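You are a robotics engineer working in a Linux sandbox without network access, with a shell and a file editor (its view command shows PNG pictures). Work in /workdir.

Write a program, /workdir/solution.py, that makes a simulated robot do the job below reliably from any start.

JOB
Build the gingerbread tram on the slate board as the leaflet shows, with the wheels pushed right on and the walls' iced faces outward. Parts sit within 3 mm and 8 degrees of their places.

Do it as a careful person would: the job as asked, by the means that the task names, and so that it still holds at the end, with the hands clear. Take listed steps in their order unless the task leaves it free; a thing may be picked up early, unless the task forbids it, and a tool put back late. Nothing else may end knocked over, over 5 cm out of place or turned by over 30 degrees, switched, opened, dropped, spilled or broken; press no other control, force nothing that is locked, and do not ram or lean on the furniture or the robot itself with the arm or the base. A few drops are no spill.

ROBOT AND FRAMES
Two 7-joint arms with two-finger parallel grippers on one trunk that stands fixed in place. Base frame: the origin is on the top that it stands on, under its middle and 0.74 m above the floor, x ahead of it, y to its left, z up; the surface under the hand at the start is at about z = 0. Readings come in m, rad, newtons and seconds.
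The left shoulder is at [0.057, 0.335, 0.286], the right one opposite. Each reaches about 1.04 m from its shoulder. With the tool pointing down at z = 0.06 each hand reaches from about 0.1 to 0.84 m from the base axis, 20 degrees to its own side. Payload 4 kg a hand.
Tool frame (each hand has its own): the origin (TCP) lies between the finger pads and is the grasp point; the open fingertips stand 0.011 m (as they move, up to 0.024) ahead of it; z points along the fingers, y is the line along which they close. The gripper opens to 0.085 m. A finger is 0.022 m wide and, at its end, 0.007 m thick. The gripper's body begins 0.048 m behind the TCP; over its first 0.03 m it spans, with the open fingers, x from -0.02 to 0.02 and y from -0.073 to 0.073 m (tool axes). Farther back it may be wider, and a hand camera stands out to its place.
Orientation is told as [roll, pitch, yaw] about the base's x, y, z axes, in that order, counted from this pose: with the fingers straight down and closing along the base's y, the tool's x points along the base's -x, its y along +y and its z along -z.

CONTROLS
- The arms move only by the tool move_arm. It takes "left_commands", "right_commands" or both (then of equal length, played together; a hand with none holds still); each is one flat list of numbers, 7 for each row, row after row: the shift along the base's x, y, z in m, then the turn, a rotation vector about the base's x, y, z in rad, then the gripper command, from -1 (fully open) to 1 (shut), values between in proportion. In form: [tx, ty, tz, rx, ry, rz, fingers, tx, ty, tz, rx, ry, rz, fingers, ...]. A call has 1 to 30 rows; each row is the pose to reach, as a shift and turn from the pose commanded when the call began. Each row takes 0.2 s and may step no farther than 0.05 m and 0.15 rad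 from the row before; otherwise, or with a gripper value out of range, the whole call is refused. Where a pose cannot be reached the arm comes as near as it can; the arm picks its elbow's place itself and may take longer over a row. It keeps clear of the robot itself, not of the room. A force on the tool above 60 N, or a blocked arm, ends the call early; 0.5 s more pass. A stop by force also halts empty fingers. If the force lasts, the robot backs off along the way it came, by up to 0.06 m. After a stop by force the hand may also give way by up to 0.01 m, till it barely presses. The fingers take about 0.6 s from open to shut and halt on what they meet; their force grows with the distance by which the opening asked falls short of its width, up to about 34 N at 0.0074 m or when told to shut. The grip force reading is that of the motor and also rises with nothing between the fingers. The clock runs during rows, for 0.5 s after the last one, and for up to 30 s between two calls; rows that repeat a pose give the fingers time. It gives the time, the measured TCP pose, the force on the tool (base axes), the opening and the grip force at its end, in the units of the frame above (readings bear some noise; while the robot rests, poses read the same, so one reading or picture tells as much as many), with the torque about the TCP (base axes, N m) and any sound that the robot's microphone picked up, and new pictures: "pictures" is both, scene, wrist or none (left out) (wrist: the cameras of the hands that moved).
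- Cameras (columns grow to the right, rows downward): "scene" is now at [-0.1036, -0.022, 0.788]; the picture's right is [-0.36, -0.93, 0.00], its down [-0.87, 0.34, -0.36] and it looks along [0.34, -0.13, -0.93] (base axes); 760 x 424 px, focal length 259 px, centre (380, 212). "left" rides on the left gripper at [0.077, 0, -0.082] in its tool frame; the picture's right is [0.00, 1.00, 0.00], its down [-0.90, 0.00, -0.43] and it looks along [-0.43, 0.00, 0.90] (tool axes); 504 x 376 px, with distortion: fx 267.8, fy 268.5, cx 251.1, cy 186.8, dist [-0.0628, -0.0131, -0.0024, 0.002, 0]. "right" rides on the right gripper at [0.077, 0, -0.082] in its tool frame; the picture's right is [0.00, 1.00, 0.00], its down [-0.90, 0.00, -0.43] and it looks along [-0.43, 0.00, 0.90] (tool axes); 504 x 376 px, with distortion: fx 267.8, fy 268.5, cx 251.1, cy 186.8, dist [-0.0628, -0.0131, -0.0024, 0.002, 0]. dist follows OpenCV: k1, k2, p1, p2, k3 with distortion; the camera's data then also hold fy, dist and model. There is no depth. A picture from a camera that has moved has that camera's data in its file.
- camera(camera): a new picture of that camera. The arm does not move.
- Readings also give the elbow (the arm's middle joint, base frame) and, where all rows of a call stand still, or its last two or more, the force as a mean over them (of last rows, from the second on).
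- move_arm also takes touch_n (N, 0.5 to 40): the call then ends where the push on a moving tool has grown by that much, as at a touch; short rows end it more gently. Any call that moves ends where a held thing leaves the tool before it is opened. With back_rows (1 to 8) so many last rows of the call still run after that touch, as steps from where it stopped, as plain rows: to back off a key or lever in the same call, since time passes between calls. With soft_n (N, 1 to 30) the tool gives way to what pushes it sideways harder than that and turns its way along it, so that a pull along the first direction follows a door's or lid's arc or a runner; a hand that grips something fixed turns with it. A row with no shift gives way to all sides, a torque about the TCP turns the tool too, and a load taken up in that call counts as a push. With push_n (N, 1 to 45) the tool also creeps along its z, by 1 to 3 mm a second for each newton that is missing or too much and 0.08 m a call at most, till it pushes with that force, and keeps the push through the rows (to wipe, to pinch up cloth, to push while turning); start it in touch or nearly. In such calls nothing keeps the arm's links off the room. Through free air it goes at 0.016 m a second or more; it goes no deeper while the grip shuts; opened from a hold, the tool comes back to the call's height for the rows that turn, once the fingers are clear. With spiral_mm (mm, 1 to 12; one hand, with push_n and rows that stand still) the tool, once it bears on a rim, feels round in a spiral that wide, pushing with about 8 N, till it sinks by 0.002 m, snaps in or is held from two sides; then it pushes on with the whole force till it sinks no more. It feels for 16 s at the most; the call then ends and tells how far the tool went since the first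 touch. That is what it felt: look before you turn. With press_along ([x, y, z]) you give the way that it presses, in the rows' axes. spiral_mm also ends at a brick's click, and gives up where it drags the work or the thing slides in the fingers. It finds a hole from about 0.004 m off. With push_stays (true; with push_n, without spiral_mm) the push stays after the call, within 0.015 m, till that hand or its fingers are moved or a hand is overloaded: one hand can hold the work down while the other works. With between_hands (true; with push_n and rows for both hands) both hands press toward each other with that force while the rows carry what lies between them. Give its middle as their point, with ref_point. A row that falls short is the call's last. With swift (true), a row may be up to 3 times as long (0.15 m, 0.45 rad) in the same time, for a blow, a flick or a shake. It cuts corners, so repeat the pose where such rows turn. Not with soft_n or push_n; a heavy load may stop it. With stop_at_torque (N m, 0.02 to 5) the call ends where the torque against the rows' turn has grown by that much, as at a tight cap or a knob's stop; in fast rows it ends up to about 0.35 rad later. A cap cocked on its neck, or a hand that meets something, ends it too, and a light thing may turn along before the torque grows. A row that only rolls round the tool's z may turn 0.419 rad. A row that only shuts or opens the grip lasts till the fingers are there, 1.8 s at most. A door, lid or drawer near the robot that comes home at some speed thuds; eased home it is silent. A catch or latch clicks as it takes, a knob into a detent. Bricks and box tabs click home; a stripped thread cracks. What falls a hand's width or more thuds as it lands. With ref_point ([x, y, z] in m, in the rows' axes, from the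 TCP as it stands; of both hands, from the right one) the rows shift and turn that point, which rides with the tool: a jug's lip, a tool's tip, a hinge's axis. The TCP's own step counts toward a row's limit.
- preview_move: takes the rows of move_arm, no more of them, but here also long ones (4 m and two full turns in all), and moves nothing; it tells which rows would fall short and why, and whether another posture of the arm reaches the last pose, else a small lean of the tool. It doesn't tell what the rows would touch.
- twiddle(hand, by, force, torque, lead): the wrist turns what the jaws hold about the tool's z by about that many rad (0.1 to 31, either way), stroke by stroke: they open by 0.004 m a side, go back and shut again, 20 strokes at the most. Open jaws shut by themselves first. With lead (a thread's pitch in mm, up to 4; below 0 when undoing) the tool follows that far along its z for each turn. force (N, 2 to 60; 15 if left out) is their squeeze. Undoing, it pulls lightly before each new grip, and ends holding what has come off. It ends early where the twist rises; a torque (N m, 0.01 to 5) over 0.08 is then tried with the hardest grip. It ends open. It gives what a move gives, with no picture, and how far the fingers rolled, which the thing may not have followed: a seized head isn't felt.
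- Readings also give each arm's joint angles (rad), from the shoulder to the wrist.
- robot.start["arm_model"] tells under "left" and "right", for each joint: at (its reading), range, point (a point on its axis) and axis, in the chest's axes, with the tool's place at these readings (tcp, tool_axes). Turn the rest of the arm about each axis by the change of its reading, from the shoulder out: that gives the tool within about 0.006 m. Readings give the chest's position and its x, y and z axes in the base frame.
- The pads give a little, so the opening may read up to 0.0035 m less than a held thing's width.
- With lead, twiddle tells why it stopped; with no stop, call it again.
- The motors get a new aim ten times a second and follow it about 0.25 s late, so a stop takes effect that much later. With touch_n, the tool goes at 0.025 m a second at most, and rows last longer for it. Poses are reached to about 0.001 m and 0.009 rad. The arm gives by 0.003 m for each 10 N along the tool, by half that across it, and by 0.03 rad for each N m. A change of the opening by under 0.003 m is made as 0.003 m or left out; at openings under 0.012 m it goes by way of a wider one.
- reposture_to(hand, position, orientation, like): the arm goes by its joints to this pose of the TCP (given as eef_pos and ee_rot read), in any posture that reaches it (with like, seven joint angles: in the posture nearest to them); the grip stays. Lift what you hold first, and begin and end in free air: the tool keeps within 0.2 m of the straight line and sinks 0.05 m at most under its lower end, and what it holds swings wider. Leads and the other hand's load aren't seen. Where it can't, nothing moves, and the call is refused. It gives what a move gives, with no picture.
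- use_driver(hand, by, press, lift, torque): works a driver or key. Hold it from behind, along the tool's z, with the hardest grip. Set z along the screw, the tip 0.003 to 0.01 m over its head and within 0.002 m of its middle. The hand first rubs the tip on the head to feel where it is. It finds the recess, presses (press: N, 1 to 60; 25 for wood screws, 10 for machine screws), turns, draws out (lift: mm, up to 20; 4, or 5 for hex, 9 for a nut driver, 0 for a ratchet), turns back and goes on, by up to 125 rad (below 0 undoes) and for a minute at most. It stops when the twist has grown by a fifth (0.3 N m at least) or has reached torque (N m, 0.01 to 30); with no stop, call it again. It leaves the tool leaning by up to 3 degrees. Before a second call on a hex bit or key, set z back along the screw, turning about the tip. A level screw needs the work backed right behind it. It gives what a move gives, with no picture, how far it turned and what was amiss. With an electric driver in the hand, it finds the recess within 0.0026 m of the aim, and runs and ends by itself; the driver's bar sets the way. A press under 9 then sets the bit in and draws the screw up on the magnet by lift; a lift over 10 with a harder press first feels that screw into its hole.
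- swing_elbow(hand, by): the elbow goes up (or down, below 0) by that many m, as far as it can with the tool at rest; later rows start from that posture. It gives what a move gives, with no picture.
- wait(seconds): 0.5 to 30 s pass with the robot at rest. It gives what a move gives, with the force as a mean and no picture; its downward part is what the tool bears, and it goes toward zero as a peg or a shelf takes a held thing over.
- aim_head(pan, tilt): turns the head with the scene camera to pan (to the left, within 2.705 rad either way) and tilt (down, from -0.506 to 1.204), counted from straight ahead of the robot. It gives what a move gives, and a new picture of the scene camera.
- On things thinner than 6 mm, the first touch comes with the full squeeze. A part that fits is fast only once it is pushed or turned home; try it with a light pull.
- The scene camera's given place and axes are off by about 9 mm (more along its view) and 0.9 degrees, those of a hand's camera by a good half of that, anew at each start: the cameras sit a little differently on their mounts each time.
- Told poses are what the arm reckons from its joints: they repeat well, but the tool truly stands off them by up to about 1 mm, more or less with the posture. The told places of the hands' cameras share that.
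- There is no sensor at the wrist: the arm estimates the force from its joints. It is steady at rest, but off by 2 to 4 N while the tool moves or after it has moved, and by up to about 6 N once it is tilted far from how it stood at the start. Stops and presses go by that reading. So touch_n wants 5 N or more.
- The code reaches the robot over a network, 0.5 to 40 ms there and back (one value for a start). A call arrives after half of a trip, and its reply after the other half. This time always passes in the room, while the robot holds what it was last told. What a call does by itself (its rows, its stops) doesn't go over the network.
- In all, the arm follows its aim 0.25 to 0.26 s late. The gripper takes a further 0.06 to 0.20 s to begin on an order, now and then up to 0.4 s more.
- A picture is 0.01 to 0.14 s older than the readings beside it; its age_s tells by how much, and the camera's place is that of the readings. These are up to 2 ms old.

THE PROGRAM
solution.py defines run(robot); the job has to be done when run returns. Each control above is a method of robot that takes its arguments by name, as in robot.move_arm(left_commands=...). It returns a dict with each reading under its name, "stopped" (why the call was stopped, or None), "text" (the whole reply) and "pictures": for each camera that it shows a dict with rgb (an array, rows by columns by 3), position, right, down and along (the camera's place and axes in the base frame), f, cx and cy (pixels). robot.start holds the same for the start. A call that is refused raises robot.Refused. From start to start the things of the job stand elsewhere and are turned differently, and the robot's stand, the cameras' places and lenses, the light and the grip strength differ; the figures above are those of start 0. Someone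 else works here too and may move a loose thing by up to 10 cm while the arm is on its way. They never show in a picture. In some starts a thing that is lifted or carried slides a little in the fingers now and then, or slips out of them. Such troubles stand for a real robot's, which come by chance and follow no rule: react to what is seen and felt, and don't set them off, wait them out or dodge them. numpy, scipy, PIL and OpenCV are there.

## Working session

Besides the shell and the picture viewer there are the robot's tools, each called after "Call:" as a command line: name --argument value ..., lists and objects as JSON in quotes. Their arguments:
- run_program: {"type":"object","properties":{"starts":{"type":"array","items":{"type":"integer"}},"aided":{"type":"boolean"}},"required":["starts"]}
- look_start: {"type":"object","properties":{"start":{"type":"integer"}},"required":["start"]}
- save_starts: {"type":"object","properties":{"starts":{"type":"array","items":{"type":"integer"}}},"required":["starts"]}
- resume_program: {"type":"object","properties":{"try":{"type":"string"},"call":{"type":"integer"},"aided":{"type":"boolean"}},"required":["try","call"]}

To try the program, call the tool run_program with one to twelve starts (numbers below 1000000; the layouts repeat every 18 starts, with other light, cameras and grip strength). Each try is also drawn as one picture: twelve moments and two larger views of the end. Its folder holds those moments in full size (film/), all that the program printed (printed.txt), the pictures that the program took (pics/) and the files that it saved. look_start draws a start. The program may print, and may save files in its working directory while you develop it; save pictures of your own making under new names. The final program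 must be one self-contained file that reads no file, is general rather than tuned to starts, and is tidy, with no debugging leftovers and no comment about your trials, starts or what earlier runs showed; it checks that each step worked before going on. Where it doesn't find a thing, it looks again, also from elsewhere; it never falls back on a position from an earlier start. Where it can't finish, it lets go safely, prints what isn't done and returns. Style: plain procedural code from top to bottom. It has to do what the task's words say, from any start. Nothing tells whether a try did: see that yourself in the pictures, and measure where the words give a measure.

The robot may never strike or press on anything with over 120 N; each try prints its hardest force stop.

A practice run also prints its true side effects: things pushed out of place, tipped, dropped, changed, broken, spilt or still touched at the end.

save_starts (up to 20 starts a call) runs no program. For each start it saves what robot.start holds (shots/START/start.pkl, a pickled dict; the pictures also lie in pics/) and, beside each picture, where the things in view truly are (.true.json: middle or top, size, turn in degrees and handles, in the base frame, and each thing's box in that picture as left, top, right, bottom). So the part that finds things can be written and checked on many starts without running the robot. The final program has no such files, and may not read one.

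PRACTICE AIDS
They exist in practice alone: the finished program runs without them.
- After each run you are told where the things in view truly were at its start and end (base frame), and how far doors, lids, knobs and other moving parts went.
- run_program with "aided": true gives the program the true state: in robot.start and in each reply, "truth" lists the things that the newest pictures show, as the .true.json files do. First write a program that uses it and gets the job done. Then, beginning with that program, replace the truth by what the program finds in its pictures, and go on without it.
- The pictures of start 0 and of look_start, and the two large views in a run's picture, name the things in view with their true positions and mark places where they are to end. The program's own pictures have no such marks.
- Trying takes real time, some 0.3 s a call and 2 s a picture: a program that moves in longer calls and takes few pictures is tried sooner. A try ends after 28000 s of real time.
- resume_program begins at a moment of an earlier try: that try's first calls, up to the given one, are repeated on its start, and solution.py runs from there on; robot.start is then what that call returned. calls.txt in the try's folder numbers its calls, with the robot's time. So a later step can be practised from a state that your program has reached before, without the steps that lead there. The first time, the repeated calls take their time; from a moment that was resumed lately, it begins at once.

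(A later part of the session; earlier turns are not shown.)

```bash
cd /workdir; cat src/a_geom.py src/b_parts.py
```

```text
import heapq
import itertools

import cv2
import numpy as np
from scipy.optimize import least_squares
from scipy.spatial import KDTree
from scipy.spatial.transform import Rotation

MM = 0.001


# ---------------------------------------------------------------- frames

def frame(x=0.0, y=0.0, z=0.0, yaw=0.0, pitch=0.0, roll=0.0):
    pose = np.eye(4)
    pose[:3, :3] = Rotation.from_euler('xyz', [roll, pitch, yaw]).as_matrix()
    pose[:3, 3] = x, y, z
    return pose


def nudge(six):
    """The frame of a shift (three numbers) and a rotation vector (three more)."""
    pose = np.eye(4)
    pose[:3, :3] = cv2.Rodrigues(np.array(six[3:], float))[0]
    pose[:3, 3] = six[:3]
    return pose


def as_six(pose):
    return np.r_[pose[:3, 3], Rotation.from_matrix(pose[:3, :3]).as_rotvec()]


def inv(pose):
    return np.linalg.inv(pose)


def place(pose, points):
    return np.asarray(points) @ pose[:3, :3].T + pose[:3, 3]


def yaw_of(pose):
    return np.arctan2(pose[1, 0], pose[0, 0])


def wrap(angle, period=2 * np.pi):
    return (angle + period / 2) % period - period / 2


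def norm(vectors):
    return np.linalg.norm(vectors, axis=-1)


# ---------------------------------------------------------------- solid models

COLOURS = {
    'table': (180, 180, 180), 'ginger': (162, 97, 52), 'wood': (183, 145, 97), 'red': (185, 50, 45),
    'chocolate': (80, 52, 38), 'icing': (225, 223, 216), 'slate': (64, 66, 70), 'yellow': (235, 175, 48),
    'blue': (118, 138, 168), 'hollow': (60, 48, 40), 'red hollow': (58, 8, 7), 'finger': (60, 60, 60)}
PAINTS = list(COLOURS)
PALETTE = np.array(list(COLOURS.values()), float)
PLANE_AXES = {'x': [1, 2, 0], 'y': [0, 2, 1], 'z': [0, 1, 2]}


def rectangle(length, width, u=0.0, v=0.0, radius=0.0):
    if not radius:
        return [(u + a * length / 2, v + b * width / 2) for a, b in ((1, 1), (-1, 1), (-1, -1), (1, -1))]
    return [(cu + radius * np.cos(t), cv + radius * np.sin(t))
            for k, (cu, cv) in enumerate(rectangle(length - 2 * radius, width - 2 * radius, u, v))
            for t in np.linspace(k, k + 1, 5) * np.pi / 2]


def circle(diameter, u=0.0, v=0.0, sides=24):
    turns = np.arange(sides) * 2 * np.pi / sides
    return np.c_[u + diameter / 2 * np.cos(turns), v + diameter / 2 * np.sin(turns)]


def mirrored(half):
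    return list(half) + [(-u, v) for u, v in reversed(half)]


def prism(paint, outline, axis, low, high, blunt=0.0):
    """An outline (mm) in the plane of the two other axes, drawn out along one axis; blunt is the edges' radius."""
    start = np.array(outline, float) * MM
    if np.sum(start[:, 0] * np.roll(start[:, 1], -1) - start[:, 1] * np.roll(start[:, 0], -1)) < 0:
        start = start[::-1]
    side = np.roll(start, -1, 0) - start
    low, high = sorted((low * MM, high * MM))
    return {'paint': PAINTS.index(paint), 'axes': PLANE_AXES[axis], 'start': start, 'side': side, 'blunt': blunt * MM,
            'out': np.c_[side[:, 1], -side[:, 0]] / norm(side)[:, None],
            'low': np.r_[start.min(0), low], 'high': np.r_[start.max(0), high]}


def model(*prisms, spacing=1.3 * MM):
    """A solid, with points along its edges: place, direction and the normals of the two faces that meet there."""
    edges, blunt = [], []
    for p in prisms:
        low, high = p['low'][2], p['high'][2]
        back = np.argsort(p['axes'])
        for k, (start, side, out) in enumerate(zip(p['start'], p['side'], p['out'])):
            lines = [([*start, low], [*side, 0], [0, 0, -1]), ([*start, high], [*side, 0], [0, 0, 1]),
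                     ([*start, low], [0, 0, high - low], [*p['out'][k - 1], 0])]
            for begin, span, second in lines[:3 if high - low > 2 * MM else 2]:
                count = max(1, int(norm(span) / spacing))
                edges += [np.array([np.add(begin, np.multiply(span, (i + 0.5) / count)), span / norm(span),
                                    [*out, 0], second])[:, back] for i in range(count)]
                blunt += [p['blunt']] * count
    edges = np.array(edges)
    return {'prisms': prisms, 'edges': edges, 'blunt': np.array(blunt),
            'low': edges[:, 0].min(0), 'high': edges[:, 0].max(0)}


def seen_points(solid, chosen, eye):
    """Where the chosen edge points appear to be from the eye, as the edges are rounded."""
    point, along, first, second = solid['edges'][chosen].transpose(1, 0, 2)
    rim = np.sum(first * (eye - point), 1) * np.sum(second * (eye - point), 1) < 0
    outward = np.where(rim[:, None], np.cross(along, eye - point), first + second)
    outward *= (np.sign(np.sum(outward * (first + second), 1)) / norm(outward))[:, None]
    corner = (first + second) / (1 + np.sum(first * second, 1, keepdims=True))
    return point + solid['blunt'][chosen, None] * (outward - corner)


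def crosses_box(eye, rays, low, high):
    a, b = (low - eye) / rays, (high - eye) / rays
    return np.maximum(np.minimum(a, b).max(1), 0) <= np.maximum(a, b).min(1) + 1e-6


def hit_prism(p, eye, rays):
    """Depth and face normal where rays meet a prism, all in the prism's own axes."""
    depth, normal = np.full(len(rays), np.inf), np.zeros((len(rays), 3))
    front = np.sum((eye[:2] - p['start']) * p['out'], 1) > 0
    if front.any():
        start, side, out = p['start'][front], p['side'][front], p['out'][front]
        t = np.sum((start - eye[:2]) * out, 1) / np.minimum(rays[:, :2] @ out.T, -1e-9)
        along = (np.sum((eye[:2] - start) * side, 1) + t * (rays[:, :2] @ side.T)) / np.sum(side ** 2, 1)
        height = eye[2] + t * rays[:, 2:]
        t[(along < 0) | (along > 1) | (height < p['low'][2]) | (height > p['high'][2])] = np.inf
        depth, normal[:, :2] = t.min(1), out[t.argmin(1)]
    cap = np.clip(eye[2], p['low'][2], p['high'][2])
    t = (cap - eye[2]) / rays[:, 2]
    u, v = (eye[k] + t[:, None] * rays[:, k:k + 1] - p['start'][:, k] for k in (0, 1))
    crossed = ((v < 0) != (v < p['side'][:, 1])) & ((v * p['side'][:, 0] > u * p['side'][:, 1]) == (p['side'][:, 1] > 0))
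    inside = (crossed.sum(1) % 2 == 1) & (t > 0)
    depth[inside], normal[inside] = t[inside], (0, 0, np.sign(eye[2] - cap))
    return depth, normal


def cast(bodies, eye, rays):
    """Depth, paint and shade of what rays meet first among the bodies, each a (model, pose)."""
    depth, paint, shade = np.full(len(rays), np.inf), np.zeros(len(rays), int), np.ones(len(rays))
    for solid, pose in bodies:
        own_eye, own_rays = place(inv(pose), eye), rays @ pose[:3, :3] + 1e-12
        near = np.flatnonzero(crosses_box(own_eye, own_rays, solid['low'], solid['high']))
        for p in solid['prisms'] if len(near) else ():
            axes = p['axes']
            some = near[crosses_box(own_eye[axes], own_rays[near][:, axes], p['low'], p['high'])]
            if len(some):
                t, normal = hit_prism(p, own_eye[axes], own_rays[some][:, axes])
                first = t < depth[some]
                some = some[first]
                depth[some], paint[some] = t[first], p['paint']
                shade[some] = 0.65 + 0.35 * (normal[first] @ pose[2, axes]).clip(0, 1)
    return depth, paint, shade


# ---------------------------------------------------------------- pictures

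def project(view, points, camera=None):
    local = place(inv(view['camera'] if camera is None else camera), points)
    x, y = (local[..., k] / np.maximum(local[..., 2], 0.005) for k in (0, 1))
    k1, k2, p1, p2 = view['dist'][:4]
    r2 = np.minimum(x * x + y * y, 2.0)
    radial = 1 + k1 * r2 + k2 * r2 * r2
    x, y = x * radial + 2 * p1 * x * y + p2 * (r2 + 2 * x * x), y * radial + p1 * (r2 + 2 * y * y) + 2 * p2 * x * y
    lens = view['lens']
    return np.stack([x * lens[0, 0] + lens[0, 2], y * lens[1, 1] + lens[1, 2]], -1)


def rays_through(view, pixels):
    flat = cv2.undistortPoints(np.array(pixels, float).reshape(-1, 1, 2), view['lens'], view['dist'])[:, 0]
    return np.c_[flat, np.ones(len(flat))] @ view['camera'][:3, :3].T


def within(view, pixels, margin=0):
    rows, columns = view['rgb'].shape[:2]
    return np.all((pixels >= margin) & (pixels <= (columns - 1 - margin, rows - 1 - margin)), -1)


def sample(image, pixels):
    pixels = pixels.astype(np.float32)
    return cv2.remap(image, pixels[..., 0], pixels[..., 1], cv2.INTER_CUBIC, borderMode=cv2.BORDER_REPLICATE)


def tones(rgb):
    """Brightness and two hue figures, scaled so that one is a usual stray within a paint."""
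    r, g, b = np.moveaxis(np.log(np.maximum(rgb, 0) + 14), -1, 0)
    return np.stack([(r + g + b) / 3 / 0.45, (r - g) / 0.13, (g - b) / 0.2], -1)


def white_balanced(rgb):
    """The picture scaled so that the bright, nearly grey table top has its nominal colour."""
    rgb = rgb.astype(np.float32)
    some = rgb[::4, ::4].reshape(-1, 3) + 1
    grey = some[(some.max(1) < 1.45 * some.min(1)) & (some[:, 1] < 1.07 * some[:, 0])]
    grey = grey[grey.sum(1) >= 0.6 * np.percentile(grey.sum(1), 95)] if len(grey) else some
    unclipped = grey[grey.max(1) < 250]
    hue = np.median((unclipped / unclipped.mean(1, keepdims=True)) if len(unclipped) else np.ones((1, 3)), 0)
    return (rgb * PALETTE[0] / (hue * np.median(grey))).astype(np.float32)


def match_edges(view, solid, pose, others, reach):
    """Finds the solid's visible edges in the picture, within reach (px) of where the pose puts them."""
    eye = view['camera'][:3, 3]
    edges = solid['edges']
    sight = place(inv(pose), eye) - edges[:, 0]
    facing = np.einsum('nkj,nj->nk', edges[:, 2:], sight) > 0
    rim = facing[:, 0] != facing[:, 1]
    crease = facing.all(1) & (np.abs((edges[:, 2] - edges[:, 3]) @ pose[2, :3]) > 0.7)
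    points = place(pose, edges[:, 0])
    pixels = project(view, points)
    step = project(view, points + MM * edges[:, 1] @ pose[:3, :3].T) - pixels
    density = np.minimum(norm(step) * 1.3 / 2.5, 1) * (rim | crease) * within(view, pixels, 4)
    keep = np.flatnonzero(np.diff(np.floor(np.cumsum(np.r_[0, density]))) > 0)
    found = {'chosen': keep[:0], 'points': np.zeros((0, 3)), 'normal': np.zeros((0, 2)), 'offset': np.zeros(0),
             'weight': np.zeros(0), 'expected': 0}
    if not len(keep):
        return found
    points, pixels = points[keep], pixels[keep]
    normal = step[keep, ::-1] * (1, -1) / norm(step[keep])[:, None]
    beside = [rays_through(view, pixels + k * normal) for k in (-2.4, -0.6, 0.6, 2.4)]
    depth, paint, shade = (a.reshape(5, -1) for a in cast([(solid, pose), *others], eye, np.vstack([points - eye, *beside])))
    colour = PALETTE[paint] * shade[..., None]
    usable = (((1 - depth[0]) * norm(points - eye) < 0.6 * MM) & (paint[1:] < PAINTS.index('finger')).all(0)
              & (paint[1] == paint[2]) & (paint[3] == paint[4]) & (norm(colour[3] - colour[2]) > 35)
              & (crease[keep] | (paint[2] != paint[3])))
    if not usable.any():
        return found
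    same_paint = (paint[2] == paint[3])[usable]
    keep, normal, before, after = keep[usable], normal[usable], colour[2, usable], colour[3, usable]
    points = seen_points(solid, keep, place(inv(pose), eye))
    pixels = project(view, place(pose, points))

    shifts = np.arange(-reach - 2.5, reach + 2.6, 0.5)
    line = pixels[:, None] + shifts[:, None] * normal[:, None]
    profile = sum(sample(view['rgb'], line + k * normal[:, None, ::-1] * (1, -1)) for k in (-1, 0, 1)) / 3
    change = (profile[:, 3:-1] - profile[:, 1:-3] + profile[:, 4:] - profile[:, :-4]) / 3
    slope = np.einsum('nsc,nc->ns', change, (after - before) / norm(after - before)[:, None])
    seen = tones(profile)
    unlike = [np.sum((seen[:, part] - tones(side)[:, None]) ** 2, -1)
              for part, side in ((slice(1, -9), before), (slice(9, -1), after))]
    middle, left, right = slope[:, 3:-3], slope[:, 2:-4], slope[:, 4:-2]
    peak = (middle >= left) & (middle > right) & (middle > 4)
    score = peak * np.sqrt(np.abs(middle)) * np.exp(-0.5 * (shifts[5:-5] / (reach + 1)) ** 2)
    likeness = 1 / (1 + unlike[0] / 5) / (1 + unlike[1] / 5)
    best = np.arange(len(score)), (score * likeness).argmax(1)
    good = peak[best] & (likeness[best] > 0.06)
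    exact = shifts[5:-5][best[1]] + 0.25 * (left - right)[best] / np.minimum((left + right - 2 * middle)[best], -1e-6)
    weight = np.minimum(middle[best] / 18, 1) * np.minimum(likeness[best] / 0.25, 1) * np.where(same_paint, 0.5, 1)
    return {'chosen': keep[good], 'points': points[good], 'normal': normal[good], 'weight': weight[good],
            'offset': (np.sum(pixels * normal, 1) + exact)[good], 'expected': len(keep)}


def misfit(view, found, pose, camera=None):
    """How far (px) the pose puts each matched edge point off its edge in the picture."""
    return np.sum(project(view, place(pose, found['points']), camera) * found['normal'], 1) - found['offset']


def solve(errors, weight, start, spread, tolerance):
    """Robust least squares on errors(x) in px, with x drawn toward zero by its spread. Gives x and its covariance."""
    x = start.copy()
    for _ in range(2):
        now = errors(x)
        slopes = np.array([(errors(x + 1e-6 * e) - now) / 1e-6 for e in np.eye(len(x))]).T * spread
        step = np.zeros(len(x))
        for k in range(8):
            trust = (weight / 0.6 / (1 + ((now + slopes @ step) / (tolerance * (1 + 2 * 0.6 ** k))) ** 2)) ** 2
            normal = slopes.T @ (slopes * trust[:, None]) + np.eye(len(x))
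            step = -np.linalg.solve(normal, slopes.T @ (trust * now) + x / spread)
        x = x + step * spread
    return x, np.linalg.inv(normal) * np.outer(spread, spread)


# ---------------------------------------------------------------- the kit (mm)

def band(width, low, high, u=0.0):
    return rectangle(width, high - low, u, (low + high) / 2)


def at(x=0.0, y=0.0, z=0.0, yaw=0.0, pitch=0.0, roll=0.0):
    """A frame given in mm and degrees."""
    return frame(x * MM, y * MM, z * MM, *np.radians([yaw, pitch, roll]))


BOTH = (1, -1)
BOARD = model(
    prism('slate', rectangle(230.2, 130.1), 'z', 0, 14.7, 3),
    prism('ginger', rectangle(110, 28.2), 'z', 13, 46, 0.8),
    *[prism('icing', rectangle(216.6, 3.4, 0, s * 20), 'z', 14.7, 15) for s in BOTH],
    *[prism('icing', circle(6, s * 32, 31.4), 'y', -28.7, 28.7, 0.6) for s in BOTH],
    *[prism('icing', circle(6, s * 32), 'z', 46, 58.5, 0.6) for s in BOTH])
WHEEL = model(
    prism('chocolate', circle(28), 'y', -5.3, 5.3, 1),
    *[prism('icing', circle(21), 'y', s * 5.3, s * 5.6) for s in BOTH],
    *[prism('chocolate', circle(16.3), 'y', s * 5.3, s * 5.62) for s in BOTH])
FLOOR = model(
    prism('ginger', rectangle(176, 54, radius=8), 'z', 0, 10),
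    prism('red', rectangle(40, 24, radius=3), 'z', 10, 24, 3),
    *[prism('hollow', circle(6.5, s * 32), 'z', z, z + 0.02) for s in BOTH for z in (-0.02, 10)],
    *[prism('hollow', rectangle(6.4, 24.5, s * 70), 'z', z, z + 0.02) for s in BOTH for z in (-0.02, 10)])
END_WALL = model(
    prism('ginger', mirrored([(12, -14), (12, 0), (37, 0), (37, 60), (26.5, 60), (26.5, 29.5), (19.5, 29.5),
                              (19.5, 60), (12, 60), (12, 76)]), 'y', -3, 3, 0.3),
    prism('icing', band(35.3, 29.6, 57.3), 'y', 3, 3.05),
    prism('blue', band(28.2, 33.2, 53.6), 'y', 3, 3.07),
    prism('yellow', band(35.3, 2.5, 29.6), 'y', 3, 3.05))
SIDE_WALL = model(
    prism('ginger', mirrored([(66.5, 0), (66.5, 30.5), (73.5, 30.5), (73.5, 0), (84, 0), (84, 60)]), 'y', -3, 3, 0.3),
    prism('icing', band(129, 29.5, 57.3), 'y', 3, 3.05),
    *[prism('blue', band(16, 33.4, 53.4, k * 20.65), 'y', 3, 3.07) for k in np.arange(6) - 2.5],
    prism('yellow', band(129, 2.5, 29.5), 'y', 3, 3.05))
ROOF = model(
    prism('ginger', rectangle(176, 56, radius=8), 'z', 0, 6),
    prism('icing', rectangle(96.3, 30.3, radius=8), 'z', 6, 20),
    prism('hollow', rectangle(16.5, 6.5), 'z', 20, 20.02),
    *[prism('icing', rectangle(116, 7, 0, s * 21.5), 'z', 6, 6.3) for s in BOTH],
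    *[prism('hollow', rectangle(7.2, 25, s * 70), 'z', z, z + 0.02) for s in BOTH for z in (-0.02, 6)])
FIGURE_TWO = [(-8.6, 11), (-8.1, 13), (-6.5, 14.2), (-4.7, 14.6), (-2.6, 14.1), (-1.2, 12.8), (-0.8, 11.1), (-1.4, 9.2),
              (-5.4, 5.1), (-0.7, 5.1), (-0.7, 3.2), (-8.8, 3.2), (-7.9, 5.8), (-3.4, 10), (-3.2, 11.8), (-4.7, 12.7),
              (-6, 12.1), (-6.3, 10.8)]
ROUTE_NUMBER = [('icing', FIGURE_TWO, 7.55), ('icing', circle(7.2, 4.2, 11.2, 14), 7.55), ('icing', circle(7.7, 4.2, 6.35, 14), 7.55),
                ('red', circle(2.85, 4.2, 11.4, 8), 7.57), ('red', circle(3.35, 4.2, 6.3, 8), 7.57)]
SIGN = model(
    prism('red', rectangle(34, 15, radius=2.3), 'z', 0, 18, 0.2),
    prism('red hollow', rectangle(24.6, 6.6), 'z', -0.02, 0),
    *[prism(paint, np.multiply(outline, (-s, 1)), 'y', s * 7.5, s * top) for s in BOTH for paint, outline, top in ROUTE_NUMBER])
PANTOGRAPH = model(
    prism('chocolate', mirrored([(8, -13), (8, 0), (10.5, 0), (25, 19), (9, 38)]), 'y', -2.9, 2.9),
    *[prism('icing', [(14.8, 19), (0, 31.4), (-14.8, 19), (0, 6.6)], 'y', s * 2.9, s * 3.1) for s in BOTH])
LEAFLET = model(prism('table', [(0, 0), (153, 265), (193, 0)], 'y', -210, 210), spacing=0.05)
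LEAFLET_PRINT = model(
    prism('slate', band(121, 11, 79, -101), 'x', -0.2, 0),
    prism('icing', band(48, 32, 59, -101), 'x', -0.4, 0),
    *[prism('ginger', band(21, 30, 61, s * 35 - 101), 'x', -0.3, 0) for s in BOTH],
    prism('slate', [(147, 39), (81, 13), (55, 36), (120, 62)], 'x', -0.2, 0),
    prism('slate', [(195, 221), (132, 194), (106, 216), (169, 241)], 'x', -0.2, 0))


def holder(length, width, height, slot=0.0, places=()):
    return model(prism('wood', rectangle(length, width), 'z', 0, height),
                 *[prism('hollow', rectangle(slot, 6.6, x, y), 'z', height, height + 0.02) for x, y in places])


# Things that stand on the table, each with the parts that it holds at first.
STANDING = {
    'board': (BOARD, {}), 'floor': (FLOOR, {}), 'roof': (ROOF, {}),
    'side wall holder': (holder(190, 84, 20, 169, [(0, 26), (0, -26)]),
                         {'side wall 1': (SIDE_WALL, at(0, 26, 6)), 'side wall 2': (SIDE_WALL, at(0, -26, 6))}),
    'end wall holder': (holder(200, 44, 22, 24.6, [(60, 0), (-60, 0)]),
                        {'end wall 1': (END_WALL, at(60, 0, 22)), 'end wall 2': (END_WALL, at(-60, 0, 22))}),
    'wheel holder': (holder(130, 84, 12), {f'wheel {k + 1}': (WHEEL, at(x, y, 19.5))
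                                           for k, (x, y) in enumerate(rectangle(70, 50))}),
    'pantograph holder': (holder(56, 44, 20, 16.6, [(0, 0)]), {'pantograph': (PANTOGRAPH, at(0, 0, 20))}),
    'sign 1': (SIGN, {}), 'sign 2': (SIGN, {}), 'leaflet': (LEAFLET, {'print': (LEAFLET_PRINT, at(pitch=30))})}

# The head's post and the two arms' feet, with the room that the robot leaves around them.
ROBOT_POSTS = model(prism('finger', circle(90), 'z', 0, 700),
                    *[prism('finger', circle(140, 60, s * 330), 'z', 0, 700) for s in BOTH], spacing=1)
WRIST = model(prism('finger', circle(104), 'z', -320, -70), prism('finger', rectangle(70, 56, 72), 'z', -118, -60), spacing=1)
DOWN = np.diag([-1.0, 1.0, -1.0, 1.0])


def fingertip_lead(width):
    """How far the fingertips stand ahead of the TCP at this opening."""
    return 0.024 - 0.013 * (min(max(width, 0), 0.085) / 0.085) ** 2.3


def gripper(width):
    """The fingers and their links in the tool frame, for what they hide from the hand's camera."""
    gap, tip = width / 2 / MM, fingertip_lead(width) / MM
    pad = [(gap - 0.6, tip + 0.8), (gap + 7.2, tip + 0.8), (gap + 14.5, tip - 8), (gap + 15, tip - 39), (gap - 0.6, tip - 39)]
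    links = [(gap - 0.6, tip - 36), (gap + 18, tip - 30), (gap + 36, tip - 37), (78, -70), (0, -70), (0, -50)]
    return model(*[prism('finger', [(s * y, z) for y, z in outline], 'x', -half, half)
                   for s in BOTH for outline, half in ((pad, 11.8), (links, 16))], spacing=1)
```

```bash
cd /workdir; cat src/c_see.py src/d_move.py
```

```text
# ---------------------------------------------------------------- finding things in a picture

INDEPENDENT_POINTS = 100
TABLE = ((-0.1, -0.65), (0.75, 0.65))
# How bright a paint may appear, the sheen on it, and how unusual that is for a thing and for the table.
SHADES = ((1.1, 0, 0, 0), (0.8, 0, 0, 0), (0.58, 0, 0, 0.7), (0.42, 0, 0.7, 2.5), (0.3, 0, 1.5, 5), (0.2, 0, 3, 8),
          (0.5, 18, 0.5, 2), (0.75, 28, 0.7, 0), (0.9, 50, 1.5, 0))


def make_view(picture, mount):
    u, _, v = np.linalg.svd(np.c_[picture['right'], picture['down'], picture['along']])
    told = np.eye(4)
    told[:3, :3], told[:3, 3] = u @ v, picture['position']
    lens = np.array([[picture['f'], 0, picture['cx']], [0, picture.get('fy', picture['f']), picture['cy']], [0, 0, 1]])
    return {'rgb': white_balanced(picture['rgb']), 'told': told, 'camera': told @ mount, 'lens': lens,
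            'dist': np.array(picture.get('dist', np.zeros(5)), float), 'hidden': []}


def paint_shares(view):
    """For each pixel, how likely it shows each paint."""
    if 'shares' not in view:
        seen = tones(view['rgb'])
        odds = np.stack([np.exp(-0.35 * np.sum((seen - tone) ** 2, -1)) + 1e-9
                         for tone in tones(PALETTE[:PAINTS.index('hollow')] * 0.85).astype(np.float32)], -1)
        odds[..., 0] += odds[..., PAINTS.index('icing')]
        odds[..., PAINTS.index('icing')] = 0
        view['shares'] = odds / (odds.sum(-1, keepdims=True) + 0.003)
    return view['shares']


def level_grid(centre, half, step):
    ticks = np.arange(-half, half + 1) * step
    return np.stack([*np.meshgrid(centre[0] + ticks, centre[1] + ticks), np.full((len(ticks),) * 2, centre[2])], -1)


def moved(bodies, pose):
    return [(solid, pose @ own) for solid, own in bodies]


def corners(bodies):
    return np.vstack([place(pose, np.stack(np.meshgrid(*zip(solid['low'], solid['high'])), -1).reshape(-1, 3))
                      for solid, pose in bodies])


def search(view, bodies, centre, radius, yaws):
    """Slides and turns a coloured drawing of the bodies over the table around centre. Gives (score, pose) by rank."""
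    bodies = [(solid, own) for solid, own in bodies if any(p['paint'] for p in solid['prisms'])]
    eye, box = view['camera'][:3, 3], corners(bodies)
    height = np.ptp(box[:, 2])
    middle = np.array([centre[0], centre[1], box[:, 2].max() - height / 2])
    size = norm(box[:, :2]).max() + height / 2 * min(norm(middle[:2] - eye[:2]) / (eye[2] - middle[2]), 2)
    step = max(size / 26, 1.5 * MM)
    half, slack = int(size / step) + 4, int(radius / step) + 1
    window = level_grid(middle, half + slack, step)
    pixels = project(view, window)
    known_depth, known_paint, _ = (a.reshape(window.shape[:2]) for a in cast(view['hidden'], eye, window.reshape(-1, 3) - eye))
    blind = ~within(view, pixels) | (known_depth < 1) | (known_paint == bodies[0][0]['prisms'][0]['paint'])
    shares = paint_shares(view)[tuple(np.where(blind[..., None], 0, pixels + 0.5).astype(int).T[::-1])].transpose(1, 0, 2)
    shares[blind] = 0.35
    rays = level_grid(middle, half, step).reshape(-1, 3) - eye
    results = []
    for yaw in yaws:
        depth, paint, _ = (a.reshape(2 * half + 1, -1) for a in cast(moved(bodies, frame(*middle[:2], 0, yaw)), eye, rays))
        inside = np.isfinite(depth)
        paint[paint == PAINTS.index('icing')] = 0
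        masks = {k: (inside & (paint == k)).astype(np.float32) for k in set(paint[inside]) if k < PAINTS.index('hollow')}
        main = max(masks, key=lambda k: masks[k].sum() * (k > 0))
        if shares[..., main][~blind].sum() < 0.15 * masks[main].sum():
            return []
        around = cv2.dilate(inside.astype(np.float32), np.ones((7, 7))) - inside
        terms = [(shares[..., k], mask) for k, mask in masks.items()]
        terms.append((np.where(blind, 0.35, 0.5 + 0.5 * shares[..., 0] - 0.5 * shares[..., main]), around))
        score = np.exp(sum(np.log(0.05 + cv2.matchTemplate(np.ascontiguousarray(share, np.float32), mask / mask.sum(), cv2.TM_CCORR))
                           * mask.sum() ** 0.3 for share, mask in terms) / sum(mask.sum() ** 0.3 for _, mask in terms))
        peaks = np.argwhere(score == cv2.dilate(score, np.ones((9, 9))))
        for row, column in sorted(peaks, key=lambda p: -score[tuple(p)])[:3]:
            results.append((score[row, column], frame(*window[row + half, column + half, :2], 0, yaw)))
    return sorted(results, key=lambda result: -result[0])


def search_table(view, bodies, yaws):
    """The same over the whole table; one result for each spot."""
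    results = [result for x in np.arange(0.08, 0.6, 0.16) for y in np.arange(-0.56, 0.6, 0.16)
               for result in search(view, bodies, (x, y), 0.085, yaws)]
    spots = []
    for score, pose in sorted(results, key=lambda result: -result[0]):
        if len(spots) < 3 and all(norm(pose[:2, 3] - known[:2, 3]) > 0.04 for _, known in spots):
            spots.append((score, pose))
    return spots


def with_gains(view, known):
    """The view with, for each pixel, the known bodies' depth and how much better than they each paint accounts for it."""
    seen = tones(cv2.GaussianBlur(view['rgb'], None, 0.6))[..., None, :]
    costs = np.full((*seen.shape[:2], len(PAINTS)), 9, np.float32)
    for shade, sheen, on_things, on_table in SHADES:
        rarity = np.float32([on_table] + [on_things] * (len(PAINTS) - 1))
        costs = np.minimum(costs, np.square(seen - np.float32(tones(PALETTE * shade + sheen))) @ np.float32([3, 1, 1]) + rarity)
    costs[..., PAINTS.index('finger')] = 0
    eye, shape = view['camera'][:3, 3], costs.shape[:2]
    rays = rays_through(view, np.stack(np.meshgrid(*map(np.arange, shape[::-1])), -1))
    depth, paint, _ = cast(known + view['hidden'], eye, rays)
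    ground = eye[:2] + rays[:, :2] * (eye[2] / np.maximum(-rays[:, 2:], 1e-6))
    printed = cast([body for body in known if body[0] is LEAFLET], eye, rays)[0] < depth + 0.01
    paint[np.where(np.isinf(depth), (ground != ground.clip(*TABLE)).any(1), printed)] = PAINTS.index('finger')
    near = cv2.dilate(np.uint8(paint.reshape(shape)[..., None] == np.arange(len(PAINTS))), np.ones((5, 5)))
    return dict(view, depth=depth.reshape(shape), gains=(np.where(near, costs, 9).min(-1, keepdims=True) - costs).clip(-4, 4))


def pixels_of(view, points):
    """The rows and columns at which points appear, and whether the known bodies leave them in sight."""
    pixels = project(view, points)
    inside = within(view, pixels)
    columns, rows = np.moveaxis((pixels * inside[..., None] + 0.5).astype(int), -1, 0)
    return rows, columns, inside & (place(inv(view['camera']), points)[..., 2] < view['depth'][rows, columns])


def strays(views, solid, centre, radius):
    """The likeliest points around centre where the pictures agree on something of the solid's colours that isn't known."""
    size, step = norm(solid['high'] - solid['low']), radius / 80
    paints = [p['paint'] for p in solid['prisms'] if p['paint'] < PAINTS.index('hollow')]
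    grids = np.float32([level_grid((*centre[:2], z), 80, step) for z in np.arange(0.003, 0.17, 0.006)])
    signs, sights = [], 0
    for view in views:
        rows, columns, in_sight = pixels_of(view, grids)
        signs.append(np.clip(view['gains'][..., paints].max(-1) - 1, 0, 3)[rows, columns] / 3 * in_sight)
        sights += in_sight
    agreement = (np.sum(signs, 0) - np.max(signs, 0)) / np.maximum(sights - 1, 1)
    agreement = np.array([cv2.GaussianBlur(level, None, size / 6 / step) for level in agreement])
    agreement /= 1 + (norm(grids[..., :2] - centre[:2]) / radius) ** 2
    points = []
    while len(points) < 2 and agreement.max() > 0.02:
        points.append(grids[np.unravel_index(agreement.argmax(), agreement.shape)])
        NOTE('stray', points[-1] / MM, float(agreement.max()))
        agreement[norm(grids[..., :2] - points[-1][:2]) < size] = 0
    return points


def skin(solid):
    """Points spread over the solid as seen from its six sides, each with its paint and its area as an outward vector."""
    size, pieces = solid['high'] - solid['low'], []
    for axis, side in itertools.product(range(3), BOTH):
        counts = np.where(np.arange(3) == axis, 1, np.ceil(size / (size @ np.roll(size, 1) / 170) ** 0.5))
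        cells = np.stack(np.meshgrid(*[(np.arange(count) + 0.5) / count for count in counts]), -1).reshape(-1, 3)
        outward = side * np.eye(3)[axis]
        rays = solid['low'] + cells * size - 50 * outward
        depth, paint, _ = cast([(solid, np.eye(4))], 50 * outward, rays)
        pieces += [(50 * outward + d * ray, p, outward * np.prod(size / counts) / size[axis])
                   for d, ray, p in zip(depth, rays, paint) if np.isfinite(d)]
    return [np.array(column) for column in zip(*pieces)]


def gain(views, surface, turns, shifts):
    """For each of many poses of a solid with this skin, how much better the pictures are accounted for with it there."""
    points, paints, areas = surface
    points, areas = points @ turns.transpose(0, 2, 1) + shifts[:, None], areas @ turns.transpose(0, 2, 1)
    total = np.sum((points[..., 2] < -2 * MM) * norm(areas), 1) * -15 * len(views)
    for view in views:
        rows, columns, in_sight = pixels_of(view, points)
        sight = view['camera'][:3, 3] - points
        solid_angles = np.maximum(np.sum(areas * sight, -1), 0) / norm(sight) ** 3
        total += np.sum(view['gains'][rows, columns, paints] * in_sight * solid_angles, 1)
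    return total


def tumble(views, solid, point):
    """Tries the solid in many attitudes around the point and improves each by chance steps. Gives the best poses."""
    chance, surface = np.random.default_rng(0), skin(solid)
    size, middle = norm(solid['high'] - solid['low']), (solid['low'] + solid['high']) / 2
    surface[0] -= middle
    flat = Rotation.from_euler('zxz', np.c_[chance.integers(4, size=(600, 2)) * np.pi / 2, chance.uniform(0, 2 * np.pi, 600)])
    turns = np.r_[flat.as_matrix(), Rotation.from_quat(chance.normal(size=(600, 4))).as_matrix()]
    shifts = point + chance.normal(size=(len(turns), 3)) * size / 10
    scores = gain(views, surface, turns, shifts)
    for keep, reach in ((600, 1), (300, 0.7), (100, 0.45), (40, 0.25), (20, 0.12)):
        turns, shifts, scores = (values[np.argsort(-scores)[:keep]] for values in (turns, shifts, scores))
        for _ in range(int(180 / keep ** 0.5)):
            step = chance.normal(size=(keep, 6)) * (chance.random((keep, 6)) < 0.5) * reach
            trial = Rotation.from_rotvec(step[:, 3:] * 0.4).as_matrix() @ turns, shifts + step[:, :3] * size / 10
            better = (new := gain(views, surface, *trial)) > scores
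            turns[better], shifts[better], scores[better] = trial[0][better], trial[1][better], new[better]
    return [nudge([*shifts[k], *Rotation.from_matrix(turns[k]).as_rotvec()]) @ frame(*-middle) for k in np.argsort(-scores)]


def refine(views, bodies, guess, spread, others=(), reaches=(6, 3, 2)):
    """Fits the pose of a rigid group of bodies to the edges in the views.

    spread says how far the pose may be from the guess: three shifts and three turns, in its own axes.
    Gives the pose, the share of the expected edge points that agree with it, and their number."""
    x, spread = np.zeros(6), np.array(spread, float)
    for reach in reaches:
        posed = moved(bodies, guess @ nudge(x))
        matches = [(view, own, match_edges(view, *posed[k], [*posed[:k], *posed[k + 1:], *others, *view['hidden']], reach))
                   for view in views for k, (_, own) in enumerate(bodies)]

        def errors(six):
            pose = guess @ nudge(six)
            return np.concatenate([misfit(view, found, pose @ own) for view, own, found in matches])

        weight = np.concatenate([found['weight'] for _, _, found in matches])
        weight = weight / max(len(weight) / INDEPENDENT_POINTS, 1) ** 0.5
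        x, covariance = solve(errors, weight, x, spread, max(reach / 3, 0.6))
    agreeing = int(np.sum(np.abs(errors(x)) < 1.0))
    expected = sum(found['expected'] for _, _, found in matches)
    return {'pose': guess @ nudge(x), 'share': agreeing / max(expected, 1), 'count': agreeing,
            'doubt': np.sqrt(np.diag(covariance))}


def favour(views, bodies, instead, others):
    """The share of the telling pixels whose colour speaks for the bodies rather than for what may be there instead."""
    votes = []
    for view in views:
        outline = project(view, corners(bodies))
        pixels = np.stack(np.meshgrid(*np.linspace(outline.min(0), outline.max(0), 50).T), -1).reshape(-1, 2)
        pixels = pixels[within(view, pixels)]
        if len(pixels):
            rays, seen = rays_through(view, pixels), tones(sample(view['rgb'], pixels[None])[0])
            drawings = [cast([*some, *others, *view['hidden']], view['camera'][:3, 3], rays) for some in (bodies, instead)]
            first, second = (tones(PALETTE[paint] * shade[:, None]) for _, paint, shade in drawings)
            votes += list((norm(seen - first) < norm(seen - second))[norm(first - second) > 1.5])
    return np.mean(votes) if len(votes) > 20 else 0.5


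# ---------------------------------------------------------------- the arms

HANDS = ('left', 'right')
SIDE = {'left': 1, 'right': -1}
UP = np.array([0.0, 0.0, 1.0])
TRAVEL_HEIGHT = 0.27
FULLY_OPEN = 0.085
NOW = {}
AIM = {}
OPENING = {hand: FULLY_OPEN for hand in HANDS}
MOUNT = {camera: np.eye(4) for camera in (*HANDS, 'scene')}


class Trouble(Exception):
    """A step has not worked."""


class Refusal(Trouble):
    """The robot has refused a call, and nothing has moved."""


def call(control, **arguments):
    try:
        NOW.update(getattr(NOW['robot'], control)(**arguments))
    except NOW['robot'].Refused as refusal:
        raise Refusal(str(refusal))
    return NOW.get('stopped')


def other(hand):
    return HANDS[hand == 'left']


def tool(hand):
    roll, pitch, yaw = NOW[hand + '_ee_rot']
    return frame(*NOW[hand + '_eef_pos'], yaw, pitch, roll) @ DOWN


def shifted(pose, shift):
    return frame(*shift) @ pose


def way_between(start, goal):
    """Shift and rotation vector from one pose to another, in the base's axes."""
    return np.r_[goal[:3, 3] - start[:3, 3], Rotation.from_matrix(goal[:3, :3] @ start[:3, :3].T).as_rotvec()]


def arm_at(hand, joints):
    """The places of the joints and the pose of the tool at these joint angles."""
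    arm = NOW['arm_model'][hand]
    pose, points = frame(*NOW['chest position']), []
    for angle, rest, point, axis in zip(joints, arm['at'], arm['point'], arm['axis']):
        turn = nudge([0, 0, 0, *np.multiply(axis, angle - rest)])
        turn[:3, 3] = point - turn[:3, :3] @ point
        points.append(place(pose, point))
        pose = pose @ turn
    end = frame(*arm['tcp'])
    end[:3, :3] = np.transpose(arm['tool_axes'])
    return np.array(points), pose @ end


def posture(hand, goal):
    """Joint angles for a tool pose, elbow up and away from the joints' ends, and how awkward they are (over 1: no use)."""
    arm = NOW['arm_model'][hand]
    limits = np.transpose(arm['range']) + np.outer(BOTH, [0.2, 0.1, 0.2, 0.07, 0.2, 0.1, 0.25])
    x, y = goal[:2, 3] - 0.3 * goal[:2, 2] - arm['point'][0][:2]
    bearing = SIDE[hand] * np.arctan2(y, x)
    seed = [-bearing, 0.6, 0, 1.6, 0, 0.9, wrap(np.pi + bearing - SIDE[hand] * yaw_of(goal @ DOWN))]

    def faults(joints):
        return np.r_[way_between(arm_at(hand, joints)[1], goal) * ([400] * 3 + [150] * 3), 0.4 * joints[[2, 4]]]

    best = least_squares(faults, np.clip(seed, limits[0] + 0.01, limits[1] - 0.01), bounds=limits, max_nfev=25, ftol=1e-3)
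    points = arm_at(hand, best.x)[0]
    links = np.vstack([np.linspace(points[3], points[5], 12), np.linspace(points[5], goal[:3, 3] - 0.08 * goal[:3, 2], 8)])
    return best.x, norm(best.fun) + max(0, 0.13 - norm(links[:, :2] + np.outer(links[:, 2], [0.08, 0])).min()) * 40


def rows_through(hand, goals, step):
    """Rows from the commanded pose straight through the goals, with one more to come to rest."""
    ways = [np.zeros(6)]
    for goal in goals:
        way = way_between(AIM[hand], goal)
        count = max(norm((way - ways[-1])[:3]) / step, norm((way - ways[-1])[3:]) / 0.13)
        ways += list(np.linspace(ways[-1], way, int(min(count, 28 // len(goals) - 1)) + 2)[1:])
    fingers = 1 - 2 * OPENING[hand] / FULLY_OPEN
    return {hand + '_commands': [float(value) for way in ways[1:] + ways[-1:] for value in (*way, fingers)]}


def move(hand, *goals, step=0.04, **options):
    """Moves the tool and keeps track of the commanded pose. Gives the reason for a stop, if any."""
    start, line = AIM[hand], (goals[-1] - AIM[hand])[:3, 3]
    stopped = call('move_arm', **rows_through(hand, goals, step), **options)
    AIM[hand] = goals[-1]
    if stopped and 'touch_n' in options:
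        AIM[hand] = shifted(goals[-1], line * ((tool(hand) - start)[:3, 3] @ line / (line @ line) - 1))
    if 'push_n' in options or norm((tool(hand) - AIM[hand])[:3, 3]) > (3 * MM if stopped else 15 * MM):
        AIM[hand] = tool(hand)
    return stopped


def go(hand, *goals, **options):
    """A move through free air that has to arrive."""
    for _ in range(2):
        stopped = move(hand, *goals, **options)
        left = way_between(tool(hand), goals[-1])
        if stopped:
            raise Trouble(stopped)
        if norm(left[:3]) < 2 * MM and norm(left[3:]) < 0.025:
            return
        NOTE('short', left / MM)
        AIM[hand], goals = tool(hand), goals[-1:]
    raise Trouble('a pose was not reached')


def set_fingers(hand, opening):
    OPENING[hand] = np.clip(opening, 0, FULLY_OPEN)
    move(hand, AIM[hand])
    return NOW[hand + '_grip_width']


def holding(hand):
    """Whether something keeps the fingers from the opening that they were asked for."""
    return NOW[hand + '_grip_width'] > OPENING[hand] + 1.5 * MM or NOW[hand + '_finger_force'] > 5


def raised(pose, height):
    return shifted(pose, UP * max(height - pose[2, 3], 0))


def above(pose, height):
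    return shifted(pose, UP * height)


def behind(pose, distance, aside=0.0):
    """The tool pose drawn back along the fingers, and moved along the line on which they close."""
    return pose @ frame(y=aside, z=-distance)


def tilt(pose):
    return np.arccos(np.clip(-pose[2, 2], -1, 1))


def reposture(hand, goal):
    """Goes by the joints over to above the goal. False if the arm finds no way."""
    high = raised(goal, TRAVEL_HEIGHT)
    yaw = yaw_of(high @ DOWN)
    lean = frame(yaw=-yaw) @ high @ DOWN
    try:
        stopped = call('reposture_to', hand=hand, position=high[:3, 3].tolist(), like=posture(hand, goal)[0].tolist(),
                       orientation=[*np.arctan2(-lean[[1, 2], [2, 0]], lean[[1, 0], [1, 0]]).tolist(), float(yaw)])
    except Refusal:
        return False
    AIM[hand] = tool(hand) if stopped else high
    if stopped:
        raise Trouble(stopped)
    return True


def preview(hand, *goals):
    call('preview_move', **rows_through(hand, goals, 0.1))
    if 'fall short' in NOW['text']:
        NOTE('preview', NOW['text'][:200])
        raise Refusal(f'the {hand} arm cannot get there')


def swing(hand, goal):
    """Goes up and over to above the goal; if need be, by way of a pose in front of the shoulder."""
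    if tool(hand)[2, 3] < TRAVEL_HEIGHT - 0.02 and move(hand, raised(AIM[hand], TRAVEL_HEIGHT)):
        raise Trouble(NOW['stopped'])
    if not reposture(hand, goal):
        NOTE('detour')
        reposture(hand, frame(0.4, SIDE[hand] * 0.2, 0.36, -SIDE[hand] * 0.5) @ DOWN)
        if not reposture(hand, goal):
            NOTE('detour by rows')
            preview(hand, raised(goal, TRAVEL_HEIGHT))
            go(hand, raised(goal, TRAVEL_HEIGHT))


def park(hand):
    spot = frame(0.25, SIDE[hand] * 0.6, 0.36, -SIDE[hand] * 1.2) @ DOWN
    if norm(tool(hand)[:3, 3] - spot[:3, 3]) > 0.03:
        swing(hand, spot)


def travel(hand, goal, *later):
    """Takes the hand to the goal, in a posture from which it can go on to the later poses."""
    park(other(hand))
    swing(hand, goal)
    preview(hand, goal, *later)
    if goal[2, 3] < TRAVEL_HEIGHT:
        go(hand, goal)
```

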